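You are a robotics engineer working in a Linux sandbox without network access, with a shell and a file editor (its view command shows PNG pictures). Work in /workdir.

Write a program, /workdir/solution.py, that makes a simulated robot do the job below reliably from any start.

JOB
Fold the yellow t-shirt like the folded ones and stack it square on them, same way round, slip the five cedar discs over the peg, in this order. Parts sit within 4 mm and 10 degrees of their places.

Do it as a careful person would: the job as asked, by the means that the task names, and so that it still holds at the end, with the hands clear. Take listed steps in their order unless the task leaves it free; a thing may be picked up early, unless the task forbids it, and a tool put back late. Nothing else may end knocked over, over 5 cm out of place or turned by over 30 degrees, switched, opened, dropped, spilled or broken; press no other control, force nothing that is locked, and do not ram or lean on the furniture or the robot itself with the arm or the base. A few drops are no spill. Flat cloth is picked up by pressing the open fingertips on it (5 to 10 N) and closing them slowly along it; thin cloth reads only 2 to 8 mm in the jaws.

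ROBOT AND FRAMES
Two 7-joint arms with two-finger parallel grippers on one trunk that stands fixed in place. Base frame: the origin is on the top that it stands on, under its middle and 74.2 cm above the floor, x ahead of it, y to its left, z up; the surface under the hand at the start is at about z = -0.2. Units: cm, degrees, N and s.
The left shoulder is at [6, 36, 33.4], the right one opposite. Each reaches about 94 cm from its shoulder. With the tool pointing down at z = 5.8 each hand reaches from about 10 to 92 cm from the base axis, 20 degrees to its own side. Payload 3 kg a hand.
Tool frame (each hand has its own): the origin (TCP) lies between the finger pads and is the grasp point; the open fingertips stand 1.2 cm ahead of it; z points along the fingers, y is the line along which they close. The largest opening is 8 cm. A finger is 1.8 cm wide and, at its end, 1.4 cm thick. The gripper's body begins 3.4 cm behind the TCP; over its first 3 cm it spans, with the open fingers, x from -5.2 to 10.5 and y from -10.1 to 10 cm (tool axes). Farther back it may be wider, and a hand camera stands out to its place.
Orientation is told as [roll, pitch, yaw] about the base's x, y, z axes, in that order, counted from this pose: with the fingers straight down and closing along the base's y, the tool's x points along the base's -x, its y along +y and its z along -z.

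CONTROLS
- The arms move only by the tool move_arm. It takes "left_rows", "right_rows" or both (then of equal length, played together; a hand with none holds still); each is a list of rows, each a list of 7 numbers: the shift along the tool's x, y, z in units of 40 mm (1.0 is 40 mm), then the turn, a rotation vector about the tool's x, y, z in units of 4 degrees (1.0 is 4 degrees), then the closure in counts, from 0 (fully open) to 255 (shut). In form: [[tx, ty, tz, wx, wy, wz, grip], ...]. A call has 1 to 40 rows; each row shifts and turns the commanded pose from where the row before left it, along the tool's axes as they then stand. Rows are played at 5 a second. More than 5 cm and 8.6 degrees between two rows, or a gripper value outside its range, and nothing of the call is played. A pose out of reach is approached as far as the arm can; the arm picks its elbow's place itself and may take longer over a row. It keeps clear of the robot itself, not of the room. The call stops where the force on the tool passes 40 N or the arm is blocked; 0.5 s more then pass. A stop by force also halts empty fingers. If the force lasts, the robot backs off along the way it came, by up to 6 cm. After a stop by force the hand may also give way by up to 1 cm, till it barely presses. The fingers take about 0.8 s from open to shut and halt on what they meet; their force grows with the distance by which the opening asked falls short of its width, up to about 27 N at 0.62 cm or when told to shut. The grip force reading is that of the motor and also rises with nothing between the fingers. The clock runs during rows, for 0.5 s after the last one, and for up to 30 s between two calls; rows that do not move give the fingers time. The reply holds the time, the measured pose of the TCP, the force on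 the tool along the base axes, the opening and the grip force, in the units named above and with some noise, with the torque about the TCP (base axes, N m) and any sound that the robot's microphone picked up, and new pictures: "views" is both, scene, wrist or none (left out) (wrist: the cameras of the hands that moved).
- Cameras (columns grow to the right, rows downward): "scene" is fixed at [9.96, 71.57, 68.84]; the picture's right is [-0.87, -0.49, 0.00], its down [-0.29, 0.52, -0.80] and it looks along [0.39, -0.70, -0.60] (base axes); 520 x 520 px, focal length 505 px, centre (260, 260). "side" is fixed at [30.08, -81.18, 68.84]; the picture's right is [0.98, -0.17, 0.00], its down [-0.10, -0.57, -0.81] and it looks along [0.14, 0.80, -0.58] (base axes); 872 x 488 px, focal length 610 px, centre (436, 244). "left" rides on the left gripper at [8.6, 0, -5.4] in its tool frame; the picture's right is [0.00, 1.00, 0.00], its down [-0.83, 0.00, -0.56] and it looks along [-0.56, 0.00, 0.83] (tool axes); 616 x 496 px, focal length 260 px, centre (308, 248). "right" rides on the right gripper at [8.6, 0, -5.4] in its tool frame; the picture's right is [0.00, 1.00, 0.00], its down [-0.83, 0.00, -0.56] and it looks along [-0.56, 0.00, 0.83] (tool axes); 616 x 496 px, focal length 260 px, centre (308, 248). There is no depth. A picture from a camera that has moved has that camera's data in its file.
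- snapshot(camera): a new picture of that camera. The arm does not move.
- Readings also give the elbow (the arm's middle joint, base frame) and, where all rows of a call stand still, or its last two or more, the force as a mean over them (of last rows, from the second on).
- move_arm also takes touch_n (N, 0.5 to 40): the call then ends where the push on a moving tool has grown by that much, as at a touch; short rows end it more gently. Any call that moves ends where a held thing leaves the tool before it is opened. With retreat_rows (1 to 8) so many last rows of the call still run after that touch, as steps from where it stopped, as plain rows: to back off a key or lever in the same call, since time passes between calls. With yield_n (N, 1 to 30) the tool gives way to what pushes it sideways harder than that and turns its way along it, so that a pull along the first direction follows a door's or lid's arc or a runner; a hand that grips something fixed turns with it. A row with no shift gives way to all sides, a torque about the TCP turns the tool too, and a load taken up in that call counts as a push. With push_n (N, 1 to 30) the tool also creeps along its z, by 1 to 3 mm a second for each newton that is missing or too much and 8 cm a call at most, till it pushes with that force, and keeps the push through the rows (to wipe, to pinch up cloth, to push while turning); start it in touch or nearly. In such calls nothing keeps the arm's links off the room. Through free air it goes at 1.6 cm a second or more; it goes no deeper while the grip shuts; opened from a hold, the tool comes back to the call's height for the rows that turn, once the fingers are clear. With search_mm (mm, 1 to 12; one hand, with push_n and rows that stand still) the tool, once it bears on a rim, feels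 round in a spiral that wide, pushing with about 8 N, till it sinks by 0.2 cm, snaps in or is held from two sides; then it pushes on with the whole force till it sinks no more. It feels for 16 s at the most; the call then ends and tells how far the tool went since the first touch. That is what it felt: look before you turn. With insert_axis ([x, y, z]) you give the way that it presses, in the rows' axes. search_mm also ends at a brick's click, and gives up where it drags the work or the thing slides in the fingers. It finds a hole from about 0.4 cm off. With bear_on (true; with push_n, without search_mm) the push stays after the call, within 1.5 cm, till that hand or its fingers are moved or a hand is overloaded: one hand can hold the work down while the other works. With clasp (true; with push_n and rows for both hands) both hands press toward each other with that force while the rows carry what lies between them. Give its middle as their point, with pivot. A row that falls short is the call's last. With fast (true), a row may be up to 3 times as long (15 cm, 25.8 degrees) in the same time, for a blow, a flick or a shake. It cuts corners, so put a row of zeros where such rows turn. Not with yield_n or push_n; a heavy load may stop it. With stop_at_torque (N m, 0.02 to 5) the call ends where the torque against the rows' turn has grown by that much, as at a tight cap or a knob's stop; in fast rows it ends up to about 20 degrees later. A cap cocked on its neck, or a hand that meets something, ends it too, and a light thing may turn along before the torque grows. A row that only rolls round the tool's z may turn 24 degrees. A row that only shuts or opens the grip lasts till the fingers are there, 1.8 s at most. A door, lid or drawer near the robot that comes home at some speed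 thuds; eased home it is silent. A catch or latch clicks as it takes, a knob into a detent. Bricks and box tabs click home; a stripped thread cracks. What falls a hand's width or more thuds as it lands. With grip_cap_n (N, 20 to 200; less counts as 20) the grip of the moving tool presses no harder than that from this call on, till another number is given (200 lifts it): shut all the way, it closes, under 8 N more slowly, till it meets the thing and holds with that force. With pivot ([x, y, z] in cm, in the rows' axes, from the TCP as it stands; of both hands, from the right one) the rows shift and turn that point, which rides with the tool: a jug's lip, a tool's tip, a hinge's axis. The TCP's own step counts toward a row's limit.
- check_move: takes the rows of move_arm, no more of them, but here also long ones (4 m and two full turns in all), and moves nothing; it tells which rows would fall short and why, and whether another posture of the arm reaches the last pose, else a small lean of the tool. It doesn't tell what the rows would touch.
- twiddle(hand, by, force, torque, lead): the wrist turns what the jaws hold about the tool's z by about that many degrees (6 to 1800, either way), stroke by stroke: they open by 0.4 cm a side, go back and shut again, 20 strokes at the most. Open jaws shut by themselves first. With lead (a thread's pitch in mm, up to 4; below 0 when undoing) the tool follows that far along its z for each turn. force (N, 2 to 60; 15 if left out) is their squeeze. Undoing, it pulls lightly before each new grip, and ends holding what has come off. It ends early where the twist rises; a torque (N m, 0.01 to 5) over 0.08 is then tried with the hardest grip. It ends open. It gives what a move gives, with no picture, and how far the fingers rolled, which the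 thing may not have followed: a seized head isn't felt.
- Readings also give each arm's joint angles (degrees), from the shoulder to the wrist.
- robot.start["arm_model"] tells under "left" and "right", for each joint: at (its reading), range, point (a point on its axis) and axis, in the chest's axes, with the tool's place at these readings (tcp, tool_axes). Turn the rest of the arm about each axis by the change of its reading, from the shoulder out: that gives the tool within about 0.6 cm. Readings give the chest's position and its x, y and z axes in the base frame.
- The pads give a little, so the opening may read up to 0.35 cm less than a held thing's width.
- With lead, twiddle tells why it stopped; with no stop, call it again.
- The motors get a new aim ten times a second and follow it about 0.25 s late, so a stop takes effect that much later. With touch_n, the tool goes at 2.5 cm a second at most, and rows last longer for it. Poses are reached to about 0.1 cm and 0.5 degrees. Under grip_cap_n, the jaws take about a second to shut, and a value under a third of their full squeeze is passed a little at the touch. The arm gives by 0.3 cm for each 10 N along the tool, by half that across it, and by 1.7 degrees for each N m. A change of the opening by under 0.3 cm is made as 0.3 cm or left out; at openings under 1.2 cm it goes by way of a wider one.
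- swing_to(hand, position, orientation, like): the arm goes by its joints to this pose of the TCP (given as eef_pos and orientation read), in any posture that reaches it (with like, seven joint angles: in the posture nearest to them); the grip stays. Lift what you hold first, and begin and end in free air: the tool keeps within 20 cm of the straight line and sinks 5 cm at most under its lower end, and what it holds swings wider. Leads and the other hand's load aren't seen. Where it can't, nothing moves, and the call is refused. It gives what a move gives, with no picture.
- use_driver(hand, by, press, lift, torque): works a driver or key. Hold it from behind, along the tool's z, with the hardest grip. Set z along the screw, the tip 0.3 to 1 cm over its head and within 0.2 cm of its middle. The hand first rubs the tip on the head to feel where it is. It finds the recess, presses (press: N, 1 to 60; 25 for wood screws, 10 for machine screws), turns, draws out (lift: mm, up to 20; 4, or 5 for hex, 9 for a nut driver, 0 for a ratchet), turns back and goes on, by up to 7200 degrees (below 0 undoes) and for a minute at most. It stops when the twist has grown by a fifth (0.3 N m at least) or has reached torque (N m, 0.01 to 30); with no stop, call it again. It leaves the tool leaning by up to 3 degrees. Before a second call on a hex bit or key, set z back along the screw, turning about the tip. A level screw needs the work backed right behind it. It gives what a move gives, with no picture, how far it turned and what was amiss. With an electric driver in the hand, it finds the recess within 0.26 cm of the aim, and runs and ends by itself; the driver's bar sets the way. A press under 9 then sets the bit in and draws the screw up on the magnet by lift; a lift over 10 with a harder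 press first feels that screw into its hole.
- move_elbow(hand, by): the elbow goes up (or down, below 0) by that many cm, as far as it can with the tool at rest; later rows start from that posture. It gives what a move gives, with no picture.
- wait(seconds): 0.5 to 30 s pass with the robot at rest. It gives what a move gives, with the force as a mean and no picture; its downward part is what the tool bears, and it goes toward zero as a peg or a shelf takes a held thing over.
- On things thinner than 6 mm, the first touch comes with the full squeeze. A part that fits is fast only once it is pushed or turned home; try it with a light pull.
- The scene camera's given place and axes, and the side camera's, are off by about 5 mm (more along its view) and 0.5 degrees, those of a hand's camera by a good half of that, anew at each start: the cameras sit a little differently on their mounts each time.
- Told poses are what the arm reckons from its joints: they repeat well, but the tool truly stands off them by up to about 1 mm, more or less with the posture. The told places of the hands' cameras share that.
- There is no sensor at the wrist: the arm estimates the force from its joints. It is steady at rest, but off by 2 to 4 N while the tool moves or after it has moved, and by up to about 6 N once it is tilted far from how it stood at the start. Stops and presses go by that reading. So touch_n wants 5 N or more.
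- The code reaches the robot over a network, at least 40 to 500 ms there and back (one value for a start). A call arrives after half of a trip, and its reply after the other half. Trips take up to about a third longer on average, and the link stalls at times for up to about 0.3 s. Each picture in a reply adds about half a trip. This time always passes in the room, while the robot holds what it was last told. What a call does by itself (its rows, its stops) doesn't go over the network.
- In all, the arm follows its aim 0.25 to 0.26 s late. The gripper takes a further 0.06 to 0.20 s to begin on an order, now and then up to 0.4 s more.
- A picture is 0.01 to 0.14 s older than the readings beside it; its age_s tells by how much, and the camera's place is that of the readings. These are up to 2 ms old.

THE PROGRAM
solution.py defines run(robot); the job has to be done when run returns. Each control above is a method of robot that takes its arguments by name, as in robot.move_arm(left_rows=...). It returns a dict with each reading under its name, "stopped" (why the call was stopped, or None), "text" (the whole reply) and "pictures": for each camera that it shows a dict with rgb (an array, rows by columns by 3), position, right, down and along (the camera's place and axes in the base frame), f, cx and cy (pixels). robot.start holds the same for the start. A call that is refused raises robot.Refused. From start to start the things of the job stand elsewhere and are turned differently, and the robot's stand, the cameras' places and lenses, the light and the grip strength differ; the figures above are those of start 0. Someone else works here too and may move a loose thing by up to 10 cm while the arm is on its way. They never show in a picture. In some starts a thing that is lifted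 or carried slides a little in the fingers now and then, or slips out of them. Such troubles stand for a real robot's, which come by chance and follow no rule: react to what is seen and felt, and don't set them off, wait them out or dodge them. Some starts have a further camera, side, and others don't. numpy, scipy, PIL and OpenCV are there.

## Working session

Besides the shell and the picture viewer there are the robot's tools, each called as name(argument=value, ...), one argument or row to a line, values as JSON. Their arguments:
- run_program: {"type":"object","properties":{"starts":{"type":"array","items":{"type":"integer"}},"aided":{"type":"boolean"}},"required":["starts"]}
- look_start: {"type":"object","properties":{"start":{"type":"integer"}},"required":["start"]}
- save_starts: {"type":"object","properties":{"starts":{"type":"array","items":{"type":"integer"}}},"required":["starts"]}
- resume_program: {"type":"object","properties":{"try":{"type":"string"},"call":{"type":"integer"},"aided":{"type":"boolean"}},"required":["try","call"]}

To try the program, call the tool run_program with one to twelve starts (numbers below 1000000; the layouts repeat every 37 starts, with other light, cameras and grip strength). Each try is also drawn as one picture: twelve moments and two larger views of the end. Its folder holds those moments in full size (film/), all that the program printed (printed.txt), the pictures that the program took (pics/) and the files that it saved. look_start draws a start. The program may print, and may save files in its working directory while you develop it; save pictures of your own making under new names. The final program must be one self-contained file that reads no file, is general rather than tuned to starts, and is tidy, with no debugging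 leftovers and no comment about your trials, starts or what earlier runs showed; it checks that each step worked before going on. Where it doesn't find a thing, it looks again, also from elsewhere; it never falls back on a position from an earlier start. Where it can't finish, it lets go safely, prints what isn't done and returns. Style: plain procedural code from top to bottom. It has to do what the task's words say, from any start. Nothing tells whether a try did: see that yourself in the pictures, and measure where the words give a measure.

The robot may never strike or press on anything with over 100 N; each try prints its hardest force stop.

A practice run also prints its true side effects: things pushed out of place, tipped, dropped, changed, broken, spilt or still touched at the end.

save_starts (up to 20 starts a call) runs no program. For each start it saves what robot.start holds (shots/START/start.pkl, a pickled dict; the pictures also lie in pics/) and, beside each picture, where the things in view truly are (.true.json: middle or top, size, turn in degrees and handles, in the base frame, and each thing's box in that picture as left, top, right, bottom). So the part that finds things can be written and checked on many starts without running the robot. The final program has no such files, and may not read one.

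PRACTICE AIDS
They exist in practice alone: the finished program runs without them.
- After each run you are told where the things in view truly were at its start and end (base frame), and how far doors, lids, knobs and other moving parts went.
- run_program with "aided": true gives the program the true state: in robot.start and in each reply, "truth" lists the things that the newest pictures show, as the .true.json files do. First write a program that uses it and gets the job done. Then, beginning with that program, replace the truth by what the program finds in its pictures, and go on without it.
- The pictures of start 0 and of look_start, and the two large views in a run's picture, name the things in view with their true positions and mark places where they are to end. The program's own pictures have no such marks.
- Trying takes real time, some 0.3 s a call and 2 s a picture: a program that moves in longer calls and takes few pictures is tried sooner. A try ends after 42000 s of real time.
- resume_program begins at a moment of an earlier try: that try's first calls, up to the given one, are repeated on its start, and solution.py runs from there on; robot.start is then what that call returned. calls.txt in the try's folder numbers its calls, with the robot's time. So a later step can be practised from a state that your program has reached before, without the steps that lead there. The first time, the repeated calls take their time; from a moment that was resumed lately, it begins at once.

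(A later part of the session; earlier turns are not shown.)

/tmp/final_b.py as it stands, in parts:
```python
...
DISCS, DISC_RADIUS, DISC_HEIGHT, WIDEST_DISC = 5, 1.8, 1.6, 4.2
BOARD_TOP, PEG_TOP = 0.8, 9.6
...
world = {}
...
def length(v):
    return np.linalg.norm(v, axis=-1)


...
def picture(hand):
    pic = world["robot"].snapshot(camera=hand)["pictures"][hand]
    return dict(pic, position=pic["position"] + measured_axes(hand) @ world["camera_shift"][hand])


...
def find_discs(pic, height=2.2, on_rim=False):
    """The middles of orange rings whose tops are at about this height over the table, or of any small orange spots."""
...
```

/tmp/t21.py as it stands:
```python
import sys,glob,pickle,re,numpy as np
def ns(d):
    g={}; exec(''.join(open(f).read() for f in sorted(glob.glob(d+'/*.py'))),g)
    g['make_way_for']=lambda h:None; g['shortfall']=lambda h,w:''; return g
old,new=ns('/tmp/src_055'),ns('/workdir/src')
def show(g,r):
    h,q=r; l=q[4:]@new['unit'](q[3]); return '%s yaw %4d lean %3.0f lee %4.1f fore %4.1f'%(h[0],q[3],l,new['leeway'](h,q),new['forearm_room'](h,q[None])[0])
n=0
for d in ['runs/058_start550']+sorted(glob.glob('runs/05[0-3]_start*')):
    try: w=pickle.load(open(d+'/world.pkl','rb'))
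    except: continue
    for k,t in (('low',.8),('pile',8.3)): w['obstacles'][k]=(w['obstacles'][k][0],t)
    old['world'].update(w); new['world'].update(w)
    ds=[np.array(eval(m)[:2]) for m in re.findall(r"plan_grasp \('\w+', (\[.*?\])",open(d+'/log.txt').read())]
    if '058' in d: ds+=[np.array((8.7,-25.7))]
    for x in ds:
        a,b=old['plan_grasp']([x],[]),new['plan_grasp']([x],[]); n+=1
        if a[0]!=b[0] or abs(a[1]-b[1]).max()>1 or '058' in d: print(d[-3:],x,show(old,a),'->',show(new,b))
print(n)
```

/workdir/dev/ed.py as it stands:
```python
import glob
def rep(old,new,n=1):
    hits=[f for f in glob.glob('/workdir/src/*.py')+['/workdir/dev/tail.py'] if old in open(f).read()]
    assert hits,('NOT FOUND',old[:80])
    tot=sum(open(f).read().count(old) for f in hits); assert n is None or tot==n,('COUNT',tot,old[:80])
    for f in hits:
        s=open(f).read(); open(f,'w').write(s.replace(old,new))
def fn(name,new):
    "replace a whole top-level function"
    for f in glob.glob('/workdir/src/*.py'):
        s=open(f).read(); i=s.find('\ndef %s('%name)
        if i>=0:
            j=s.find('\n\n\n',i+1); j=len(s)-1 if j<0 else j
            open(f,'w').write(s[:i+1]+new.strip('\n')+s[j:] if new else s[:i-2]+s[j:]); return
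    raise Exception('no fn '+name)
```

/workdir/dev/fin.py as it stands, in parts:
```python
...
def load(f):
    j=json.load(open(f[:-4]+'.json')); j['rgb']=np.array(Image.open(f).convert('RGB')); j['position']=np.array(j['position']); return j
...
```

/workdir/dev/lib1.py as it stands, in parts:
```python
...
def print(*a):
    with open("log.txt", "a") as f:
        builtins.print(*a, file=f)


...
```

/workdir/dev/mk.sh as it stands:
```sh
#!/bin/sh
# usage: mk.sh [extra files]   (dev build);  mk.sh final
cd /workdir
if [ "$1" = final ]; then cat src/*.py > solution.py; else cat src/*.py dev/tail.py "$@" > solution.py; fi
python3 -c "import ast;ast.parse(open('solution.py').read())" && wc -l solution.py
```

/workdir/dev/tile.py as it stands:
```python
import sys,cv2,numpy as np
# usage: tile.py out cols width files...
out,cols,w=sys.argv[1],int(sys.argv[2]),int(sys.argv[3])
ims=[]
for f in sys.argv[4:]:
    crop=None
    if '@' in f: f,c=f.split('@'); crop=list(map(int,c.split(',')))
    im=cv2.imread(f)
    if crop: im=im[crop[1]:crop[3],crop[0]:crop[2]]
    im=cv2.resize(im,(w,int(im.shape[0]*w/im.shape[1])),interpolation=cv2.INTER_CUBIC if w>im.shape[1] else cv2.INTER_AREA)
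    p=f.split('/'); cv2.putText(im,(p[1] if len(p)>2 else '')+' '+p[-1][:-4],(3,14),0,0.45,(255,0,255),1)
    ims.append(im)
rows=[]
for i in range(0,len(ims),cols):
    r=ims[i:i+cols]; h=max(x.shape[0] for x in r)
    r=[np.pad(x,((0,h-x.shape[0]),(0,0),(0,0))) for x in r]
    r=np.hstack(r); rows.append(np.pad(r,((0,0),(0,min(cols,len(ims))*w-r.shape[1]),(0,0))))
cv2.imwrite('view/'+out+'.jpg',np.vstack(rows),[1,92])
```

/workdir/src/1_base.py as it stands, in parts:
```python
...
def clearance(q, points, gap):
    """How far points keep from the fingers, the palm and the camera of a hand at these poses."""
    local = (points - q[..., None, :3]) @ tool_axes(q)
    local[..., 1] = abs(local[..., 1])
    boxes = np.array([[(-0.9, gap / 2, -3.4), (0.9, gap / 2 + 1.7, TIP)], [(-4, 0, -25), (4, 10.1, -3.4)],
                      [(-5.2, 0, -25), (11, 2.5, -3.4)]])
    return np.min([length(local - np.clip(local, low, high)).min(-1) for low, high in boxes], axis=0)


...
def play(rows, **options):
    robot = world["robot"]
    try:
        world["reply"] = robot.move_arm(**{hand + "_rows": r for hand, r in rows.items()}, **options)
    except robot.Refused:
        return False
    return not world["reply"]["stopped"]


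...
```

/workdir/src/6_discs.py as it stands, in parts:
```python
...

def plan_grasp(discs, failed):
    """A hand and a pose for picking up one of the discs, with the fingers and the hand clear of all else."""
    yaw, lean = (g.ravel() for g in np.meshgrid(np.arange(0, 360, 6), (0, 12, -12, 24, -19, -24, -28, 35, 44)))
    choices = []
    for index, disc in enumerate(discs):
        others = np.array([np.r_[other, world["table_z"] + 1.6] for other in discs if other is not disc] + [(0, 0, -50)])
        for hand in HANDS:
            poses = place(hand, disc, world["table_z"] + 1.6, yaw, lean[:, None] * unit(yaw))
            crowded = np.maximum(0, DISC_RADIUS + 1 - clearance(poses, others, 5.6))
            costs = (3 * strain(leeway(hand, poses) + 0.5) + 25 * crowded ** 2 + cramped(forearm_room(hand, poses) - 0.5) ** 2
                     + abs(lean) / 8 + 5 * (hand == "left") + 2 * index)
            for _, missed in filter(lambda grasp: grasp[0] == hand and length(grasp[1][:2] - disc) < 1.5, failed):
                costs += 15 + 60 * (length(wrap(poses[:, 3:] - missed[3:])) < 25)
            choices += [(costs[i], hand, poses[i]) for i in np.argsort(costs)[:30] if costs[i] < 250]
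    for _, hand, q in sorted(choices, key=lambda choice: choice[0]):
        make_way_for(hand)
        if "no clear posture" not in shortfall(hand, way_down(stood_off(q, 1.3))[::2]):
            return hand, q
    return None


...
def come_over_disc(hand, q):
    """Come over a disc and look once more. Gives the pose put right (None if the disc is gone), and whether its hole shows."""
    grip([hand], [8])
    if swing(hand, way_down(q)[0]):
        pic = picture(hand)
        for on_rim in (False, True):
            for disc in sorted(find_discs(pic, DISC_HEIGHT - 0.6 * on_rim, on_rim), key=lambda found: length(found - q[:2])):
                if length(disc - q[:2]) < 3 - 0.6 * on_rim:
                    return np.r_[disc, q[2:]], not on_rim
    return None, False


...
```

View /workdir/view/d570.jpg

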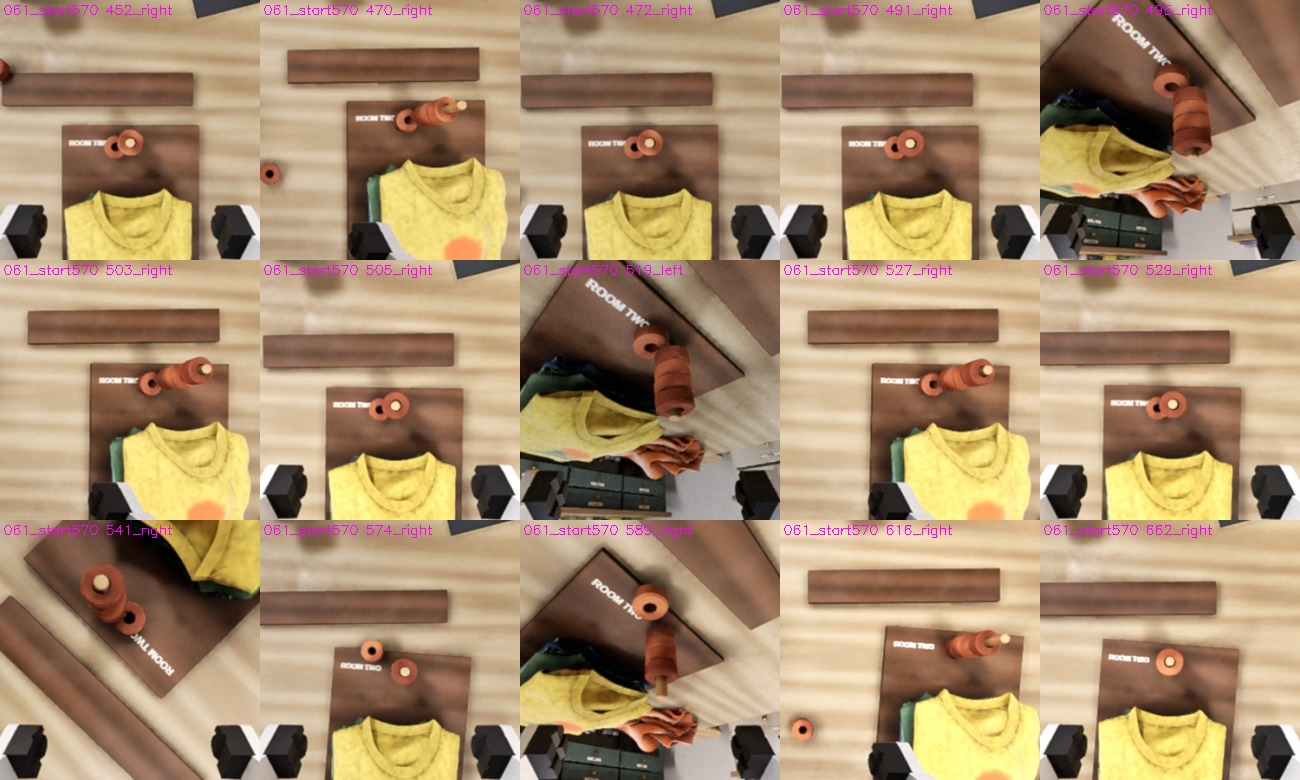

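```bash
cd /workdir && rm -rf /tmp/src_061 && cp -r src /tmp/src_061 && python3 - <<'E'
exec(open('dev/ed.py').read())
rep('''                      [(-5.2, 0, -25), (11, 2.5, -3.4)]])''','''                      [(0, 0, -25), (11, 2.5, -3.4)], [(-5.2, 0, -25), (0, 2.5, -4.6)]])''')
rep('''def plan_grasp(discs, failed):
    """A hand and a pose for picking up one of the discs, with the fingers and the hand clear of all else."""
''','''def beside_peg(disc):
    return length(disc[:2] - world["peg"][:2]) < 7


def plan_grasp(discs, failed, stacked):
    """A hand and a pose for picking up one of the discs, with the fingers and the hand clear of all else.

    One that lies beside the peg comes first, before the stack there grows."""
    stack = [np.r_[world["peg"][:2], world["table_z"] + DISC_HEIGHT * (level + 1)] for level in range(stacked)]
''')
rep("for other in discs if other is not disc] + [(0, 0, -50)])","for other in discs if other is not disc] + stack + [(0, 0, -50)])")
rep('''+ 5 * (hand == "left") + 2 * index)''','''+ 5 * (hand == "left") + 2 * index - 50 * beside_peg(disc))''')
rep("plan_grasp(discs, failed)\n","plan_grasp(discs, failed, count)\n")
rep('''        pic = picture(hand)
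        for on_rim in (False, True):
            for disc in sorted(find_discs(pic, DISC_HEIGHT - 0.6''','''        pic, top = picture(hand), DISC_HEIGHT + BOARD_TOP * beside_peg(q)
        for on_rim in (False, True):
            for disc in sorted(find_discs(pic, top - 0.6''')
E
cat > /tmp/t23.py <<'E'
exec(open('/tmp/t21.py').read().split("n=0")[0].replace('src_055','src_061'))
for d in ['runs/058_start550','runs/059_start476','runs/059_start544']:
    w=pickle.load(open(d+'/world.pkl','rb'))
    for k,t in (('low',.8),('pile',8.3)): w['obstacles'][k]=(w['obstacles'][k][0],t)
    old['world'].update(w); new['world'].update(w); a0=new['heading'](w['pile']['frame'][1])
    for a in (0,35,60,90,135,180,-120,-90,-60):
        x=w['peg'][:2]+3.7*new['unit'](a0+a); out=[]
        for r in (old['plan_grasp']([x],[]),new['plan_grasp']([x],[],1),new['plan_grasp']([x],[],4)):
            out.append('None' if r is None else '%s lean %3.0f off %4.0f lee %4.1f'%(r[0][0],r[1][4:]@new['unit'](r[1][3]),new['wrap'](new['heading'](r[1][4:])-a0-a),new['leeway'](*r)))
        print(d[-3:],'%4d'%a,*out,sep=' | ')
E
python3 /tmp/t23.py
```

```text
550 |    0 | r lean  44 off  116 lee -4.3 | r lean   0 off    2 lee -3.7 | None
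550 |   35 | r lean  35 off   98 lee -3.0 | r lean   0 off  -34 lee -3.1 | None
550 |   60 | r lean  44 off   68 lee -2.1 | r lean  12 off  -46 lee -3.4 | r lean  44 off   32 lee -4.5
550 |   90 | l lean  44 off   62 lee -1.6 | l lean -28 off   38 lee -1.1 | r lean  44 off   26 lee -3.0
550 |  135 | r lean -28 off   10 lee -1.5 | r lean -28 off   16 lee -0.1 | r lean -28 off   16 lee -0.1
550 |  180 | r lean -28 off    8 lee  0.2 | r lean -28 off    8 lee  0.2 | r lean -28 off    8 lee  0.2
550 | -120 | r lean -28 off   -4 lee -0.3 | r lean -28 off   -4 lee -0.3 | r lean -28 off   -4 lee -0.3
550 |  -90 | r lean  35 off  -58 lee -1.7 | r lean -28 off  -40 lee -1.2 | r lean  44 off  -28 lee -3.0
550 |  -60 | r lean  44 off  -70 lee -2.5 | r lean  12 off   44 lee -3.0 | r lean  44 off  -41 lee -4.7
476 |    0 | r lean   0 off    2 lee -3.4 | r lean   0 off    2 lee -3.4 | None
476 |   35 | r lean  35 off   99 lee -3.0 | r lean   0 off  -33 lee -3.2 | None
476 |   60 | r lean  44 off   68 lee -2.1 | r lean  12 off  -46 lee -3.2 | r lean  44 off   32 lee -4.3
476 |   90 | r lean  44 off   62 lee -1.6 | r lean -28 off   38 lee -0.8 | r lean -28 off   38 lee -0.8
476 |  135 | r lean -28 off   -1 lee -0.3 | r lean -28 off    5 lee  0.2 | r lean -28 off    5 lee  0.2
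476 |  180 | r lean -28 off    2 lee  0.2 | r lean -28 off    2 lee  0.2 | r lean -28 off    2 lee  0.2
476 | -120 | r lean -28 off    2 lee -1.6 | r lean -28 off   -4 lee -0.3 | r lean -28 off   -4 lee -0.3
476 |  -90 | r lean  35 off  -58 lee -1.7 | r lean -28 off  -40 lee -0.9 | r lean  44 off  -28 lee -3.0
476 |  -60 | r lean  44 off  -70 lee -2.3 | r lean  12 off   44 lee -3.0 | l lean  44 off  -40 lee -4.3
544 |    0 | r lean  44 off  118 lee -4.3 | r lean   0 off   10 lee -3.7 | None
544 |   35 | r lean  35 off  100 lee -3.0 | r lean   0 off  -26 lee -3.3 | None
544 |   60 | r lean  44 off   70 lee -2.2 | r lean   0 off  -50 lee -3.0 | r lean  44 off   34 lee -4.5
544 |   90 | r lean  35 off   58 lee -1.8 | r lean  44 off   28 lee -3.0 | r lean  44 off   28 lee -3.0
544 |  135 | r lean  35 off   60 lee -1.7 | r lean -28 off   24 lee -0.3 | r lean -28 off   24 lee -0.3
544 |  180 | r lean -28 off   -3 lee  0.2 | r lean -28 off   -3 lee  0.2 | r lean -28 off   -3 lee  0.2
544 | -120 | r lean -28 off   -2 lee -0.3 | r lean -28 off   -2 lee -0.3 | r lean -28 off   -2 lee -0.3
544 |  -90 | l lean  44 off  -63 lee -1.6 | r lean -28 off  -39 lee -1.5 | l lean  44 off  -26 lee -3.0
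544 |  -60 | l lean  44 off  -69 lee -2.5 | r lean  12 off   46 lee -3.0 | r lean  44 off  -38 lee -4.5
```

```bash
cd /workdir && cat > /tmp/t24.py <<'E'
import glob,re,numpy as np,pickle
runs=0;drops=0
for d in sorted(glob.glob('runs/0[3-5]*_start*')):
    try: t=open(d+'/log.txt').read(); w=pickle.load(open(d+'/world.pkl','rb'))
    except: continue
    if 'thread_discs' not in t: continue
    runs+=1; drops+=t.count('slip_over_peg False'); peg=None
    for l in t.split('\n'):
        m=re.search(r"locate_peg \w+ (\[.*?\])",l)
        if m: peg=np.array(eval(m[1])[:2])
        m=re.search(r"plan_grasp \('(\w+)', (\[.*?\])",l)
        if m and peg is not None:
            o=(np.array(eval(m[2])[:2])-peg)@w['pile']['frame'][1:].T
            if np.hypot(*o)<7 or (o[0]>-2 and abs(o[1])<13): print(d[5:],o.round(1),m[1],l[l.find(']',20):][:8],t.split('thread_discs')[-1][:6])
print(runs,drops)
E
python3 /tmp/t24.py; grep -v check_move runs/061_start570/calls.txt | awk '$2>1180 && $2<1262' | cut -d' ' -f1,2,4 | tr '\n' ';' | sed 's/move_arm/m/g'
```

```text
040_start409 [ 0.4 10.4] right ], 2.2)   True 
040_start409 [ 0.3 10.4] right ], 3.0)   True 
040_start409 [ 0.3 10.4] left ], 0.0)   True 
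040_start435 [-6.3  1.7] right ], 1.7)   True 
041_start442 [-0.1 10.4] right ], 2.1)   False
041_start442 [-0.2 10.2] left ], 0.4)   False
041_start442 [-0.1 10.2] right ], 3.0)   False
041_start442 [-0.2 10.3] right ], 0.6)   False
041_start442 [-0.2 10.4] left ], -0.5)  False
041_start442 [-0.1 10.4] left ], -0.6)  False
041_start442 [-0.1 10.6] right ], -0.4)  False
041_start442 [-0.1 10.3] left ], -0.7)  False
041_start442 [-0.1 10.3] right ], -0.7)  False
041_start442 [-0.1 10.2] left ], -1.4)  False
045_start466 [-6.5  1.5] right ], 2.0)   True 
046_start471 [-6.4  2.7] right ], 2.5)   True 
053_start509 [-6.6  1.5] right ], 1.9)   True 
053_start546 [-6.3  1.7] right ], 1.6)   True 
103 11
385 1181.2 m;386 1182.8 m;387 1184.2 m;388 1185.3 m;389 1189.2 swing_to;390 1189.5 snapshot;391 1195.9 m;392 1199.3 m;393 1201.6 m;394 1203.6 m;395 1205.5 m;396 1209.4 m;397 1212.5 m;398 1213.5 m;399 1217.2 m;400 1218.5 m;401 1219.7 m;402 1220.6 m;403 1223.9 swing_to;404 1225.2 m;405 1225.5 snapshot;406 1230.7 swing_to;408 1232.0 m;409 1239.5 swing_to;410 1239.8 snapshot;412 1246.7 m;413 1250.3 m;414 1252.1 m;415 1254.2 m;416 1256.1 swing_to;417 1257.8 m;418 1259.3 m;419 1260.5 m;420 1261.7 m;
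```

```bash
cd /workdir && F=$(python3 - <<'E'
import glob,json,numpy as np
for f in sorted(glob.glob('runs/061_start570/pics/*.json')):
    n=f.split('/')[-1]; p=json.load(open(f))['position']
    if 280<int(n[:3])<420 and p[2]>35: print(f[:-5]+'.png@128,80,488,330',end=' ')
E
); python3 dev/tile.py d570 4 280 $F
```

```text
(no output)
```

View /workdir/view/d570.jpg

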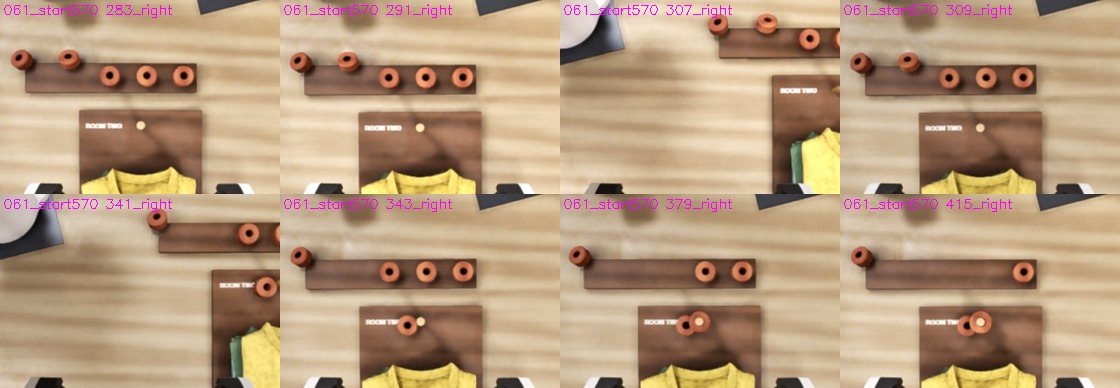

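```bash
cd /workdir && cmp solution.py /tmp/final_b.py && echo same; diff -r src /tmp/src_061; wc -l solution.py; ls
```

```text
same
diff -r src/1_base.py /tmp/src_061/1_base.py
209c209
<                       [(0, 0, -25), (11, 2.5, -3.4)], [(-5.2, 0, -25), (0, 2.5, -4.6)]])
---
>                       [(-5.2, 0, -25), (11, 2.5, -3.4)]])
diff -r src/6_discs.py /tmp/src_061/6_discs.py
92,100c92,93
< def beside_peg(disc):
<     return length(disc[:2] - world["peg"][:2]) < 7
< 
< 
< def plan_grasp(discs, failed, stacked):
<     """A hand and a pose for picking up one of the discs, with the fingers and the hand clear of all else.
< 
<     One that lies beside the peg comes first, before the stack there grows."""
<     stack = [np.r_[world["peg"][:2], world["table_z"] + DISC_HEIGHT * (level + 1)] for level in range(stacked)]
---
> def plan_grasp(discs, failed):
>     """A hand and a pose for picking up one of the discs, with the fingers and the hand clear of all else."""
104c97
<         others = np.array([np.r_[other, world["table_z"] + 1.6] for other in discs if other is not disc] + stack + [(0, 0, -50)])
---
>         others = np.array([np.r_[other, world["table_z"] + 1.6] for other in discs if other is not disc] + [(0, 0, -50)])
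109c102
<                      + abs(lean) / 8 + 5 * (hand == "left") + 2 * index - 50 * beside_peg(disc))
---
>                      + abs(lean) / 8 + 5 * (hand == "left") + 2 * index)
128c121
<         pic, top = picture(hand), DISC_HEIGHT + BOARD_TOP * beside_peg(q)
---
>         pic = picture(hand)
130c123
<             for disc in sorted(find_discs(pic, top - 0.6 * on_rim, on_rim), key=lambda found: length(found - q[:2])):
---
>             for disc in sorted(find_discs(pic, DISC_HEIGHT - 0.6 * on_rim, on_rim), key=lambda found: length(found - q[:2])):
237c230
<             disc, grasp = spot[:2], plan_grasp(discs, failed, count)
---
>             disc, grasp = spot[:2], plan_grasp(discs, failed)
1732 solution.py
dev
pics
runs
shots
solution.py
src
src_v1
start0
view
```

```bash
cd /workdir && mv src /tmp/src_untested && cp -r /tmp/src_061 src && dev/mk.sh final; cmp solution.py /tmp/final_b.py && echo "identical to tested build"; python3 -m py_compile solution.py && echo compiles; python3 -m pyflakes solution.py 2>&1 | head; echo "--- imports / io"; grep -nE "^import|^from|open\(|imwrite|\.save\(|np\.load|pickle|truth|log\(" solution.py; echo "--- prints"; grep -n "print(" solution.py; echo "--- comments"; grep -nE "#" solution.py | head -60; echo "--- trial words"; grep -niE "trial|earlier run|debug|todo|start [0-9]" solution.py; ls runs | tail -15
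```

```text
1732 solution.py
identical to tested build
compiles
python3.13: No module named pyflakes
--- imports / io
6:import itertools
8:import cv2
9:import numpy as np
10:from scipy import ndimage, optimize
11:from scipy.spatial.transform import Rotation
585:    shade = np.where(plain, np.log(rgb).mean(-1), np.nan)
612:    pale = np.log(cv2.GaussianBlur(np.maximum(2 * rgb[..., 1] - rgb[..., 2], 4), (0, 0), 0.15 * PX))
640:        wood = np.minimum(yellowness(rgb), 0.15) + 0.1 * np.log(rgb[..., 1])
--- prints
1726:        print("The pile, the peg or the shirt wasn't found.")
1729:        print("Not done: the shirt isn't folded and stacked squarely.")
1731:        print("Not done: not all five discs are on the peg.")
--- comments
13:# The robot.
23:# Its fixed parts as upright cylinders: x, y, radius, foot, top.
27:# An arm's joints: link length, offset and twist (Denavit-Hartenberg), angle at the reading 0, and the readings' range.
30:# An elbow that is bent more than this makes the hand press unsteadily.
33:# The right arm's shape as balls: link, x, y, z, radius. The first eight are its foot and upper arm. The left is its mirror image.
41:# The flat shirt: u runs across from its middle line, v from the hem to the collar.
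47:# The two-handed holds that open a shirt out, from the last one back to the first.
50:# The wider a pinch, the more layers it takes: a corner, both the front and the back, or those and the flaps under them.
53:# The strip is made this much narrower than the pile, as its shoulders spread when it hangs doubled.
55:# The knit is taut between two hands once it is drawn out by this much.
58:# A style tells for each hand: how far the elbow is swung; the wrist's outward lean at the pinch, at the top of the lay and
59:# at its end; its forward lean at the top and at the end; its twist at the pinch, and how that changes on the way up.
60:# The rows are: usual, least, most, and the scale of the cost.
63:# A lay on the table ends with this much more forward lean, and the one on the pile has this much more outward lean.
67:# The cedar discs.
71:# Maps of the table are indexed [x, y], with PX cells a centimetre.
76:# The robot, its last readings, and what has been found out about the table.
80:# ---------------------------------------------------------------- geometry
146:# ---------------------------------------------------------------- the arms
324:# ---------------------------------------------------------------- moving
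465:# ---------------------------------------------------------------- seeing
772:# ---------------------------------------------------------------- how the shirt lies
875:# ---------------------------------------------------------------- planning holds and lays
1218:# ---------------------------------------------------------------- handling the shirt
1483:# ---------------------------------------------------------------- the discs
1719:# ---------------------------------------------------------------- the job
--- trial words
059_start544
059_start550
060_start550
061_start562
061_start563
061_start564
061_start565
061_start566
061_start567
061_start568
061_start569
061_start570
061_start571
061_start572
061_start573
```

```bash
cd /workdir && sed -n 1,40p solution.py && echo ... && cat /tmp/src_061/7_run.py
```

```text
"""Fold the yellow t-shirt, stack it on the folded ones, then slip the five cedar discs over the peg.

Units are cm, degrees and N, in the base frame. A hand's pose is [x, y, z, yaw, lean_x, lean_y]:
the lean tells which way, and by how many degrees, the wrist stands off from straight above the fingers.
"""
import itertools

import cv2
import numpy as np
from scipy import ndimage, optimize
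from scipy.spatial.transform import Rotation

# The robot.
HANDS = ("left", "right")
OTHER = {"left": "right", "right": "left"}
SHOULDER = {"left": np.array([6.0, 36.0, 33.4]), "right": np.array([6.0, -36.0, 33.4])}
MID_YAW = {"left": -45.0, "right": 45.0}
DOWN = np.diag([-1.0, 1.0, -1.0])
CAMERA = np.array([8.6, 0.0, -5.4])
TIP = 1.2
HULL = np.array([(10.3, 2.3, -4.4), (10.3, -2.3, -4.4), (6, 0, -3.4), (3, 10, -3.4), (3, -10, -3.4), (-3, 10, -3.4),
                 (-3, -10, -3.4), (0, 5, -3.4), (0, -5, -3.4), (-5.2, 0, -4.6)])
# Its fixed parts as upright cylinders: x, y, radius, foot, top.
POSTS = [(-1, 0, 2.5, 0, 120), (0, 0, 4.5, 0, 12), (5, 36, 10, 0, 60), (5, -36, 10, 0, 60),
         (6, 36, 13, 27, 40), (6, -36, 13, 27, 40)]
POLE_LEAN = 0.08
# An arm's joints: link length, offset and twist (Denavit-Hartenberg), angle at the reading 0, and the readings' range.
JOINTS = np.array([(0, 0, 0, 0, -164, 164), (0, 0, -90, 0, -99, 99), (0, 31.6, 90, 0, -164, 164), (8.25, 0, 90, 0, 40, 174),
                   (-8.25, 38.4, -90, 0, -164, 164), (0, 0, 90, 180, -33, 179), (8.8, 20.7, 90, 180, -209, 119)])
# An elbow that is bent more than this makes the hand press unsteadily.
STEADY_ELBOW = 163
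SENSE = {"left": np.array([-1, 1, -1, -1, -1, -1, -1]), "right": np.array([1, 1, 1, -1, 1, -1, 1])}
# The right arm's shape as balls: link, x, y, z, radius. The first eight are its foot and upper arm. The left is its mirror image.
BALLS = np.array([(0, 0, 0, -28, 10), (0, 0, 0, -20, 7), (0, 0, 0, -12, 6.5), (0, 0, -7, 0, 6.4), (1, 0, 0, 7, 6.7), (1, 0, 0, 0, 6),
                  (1, 0, -10, 2, 6), (1, 0, -17, 0, 5.7), (2, 0, 0, -8, 6), (2, 8.25, 5.5, 0, 5.5), (3, 0, 0, 5.5, 5.5),
                  (3, -8.25, 8, 0, 5.8), (4, 0, 0, -23, 5.6), (4, 0, 5, -17, 4.3), (4, 0, 8.5, -10, 3.9), (4, 0, 8, 0, 5.2),
                  (4, 0, 0, 0, 5), (5, 8.8, 3.5, 0, 4.6), (5, 8.8, -2, 0, 4.6), (6, 0, 0, -12.7, 4.6), (6, 0, 7.3, -6.2, 4.3),
                  (6, 0, -7.3, -6.2, 4.3), (6, 0, -6.5, -11.5, 3.3), (6, 0, 0, -7, 3.6), (6, 8.4, 0, -6, 3.7), (6, 0, 0, -1, 2.8)])
FOREARM = slice(11, 20)

...


# ---------------------------------------------------------------- the job

def run(robot):
    world.update(robot=robot, reply=robot.start, gap=dict.fromkeys(HANDS, 8), table_z=0.0, obstacles={}, lay_costs={},
                 camera_shift={hand: np.zeros(3) for hand in HANDS}, moves_left=75, missed=0, creases=0, tried=[], last_tip=np.inf)
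    found = survey()
    if not found:
        print("The pile, the peg or the shirt wasn't found.")
    fault = fold_shirt() if found else np.inf
    if fault > NEAT:
        print("Not done: the shirt isn't folded and stacked squarely.")
    if not (np.isfinite(fault) and thread_discs()):
        print("Not done: not all five discs are on the peg.")
    look_from({hand: clear_of_work(hand) for hand in HANDS})
```

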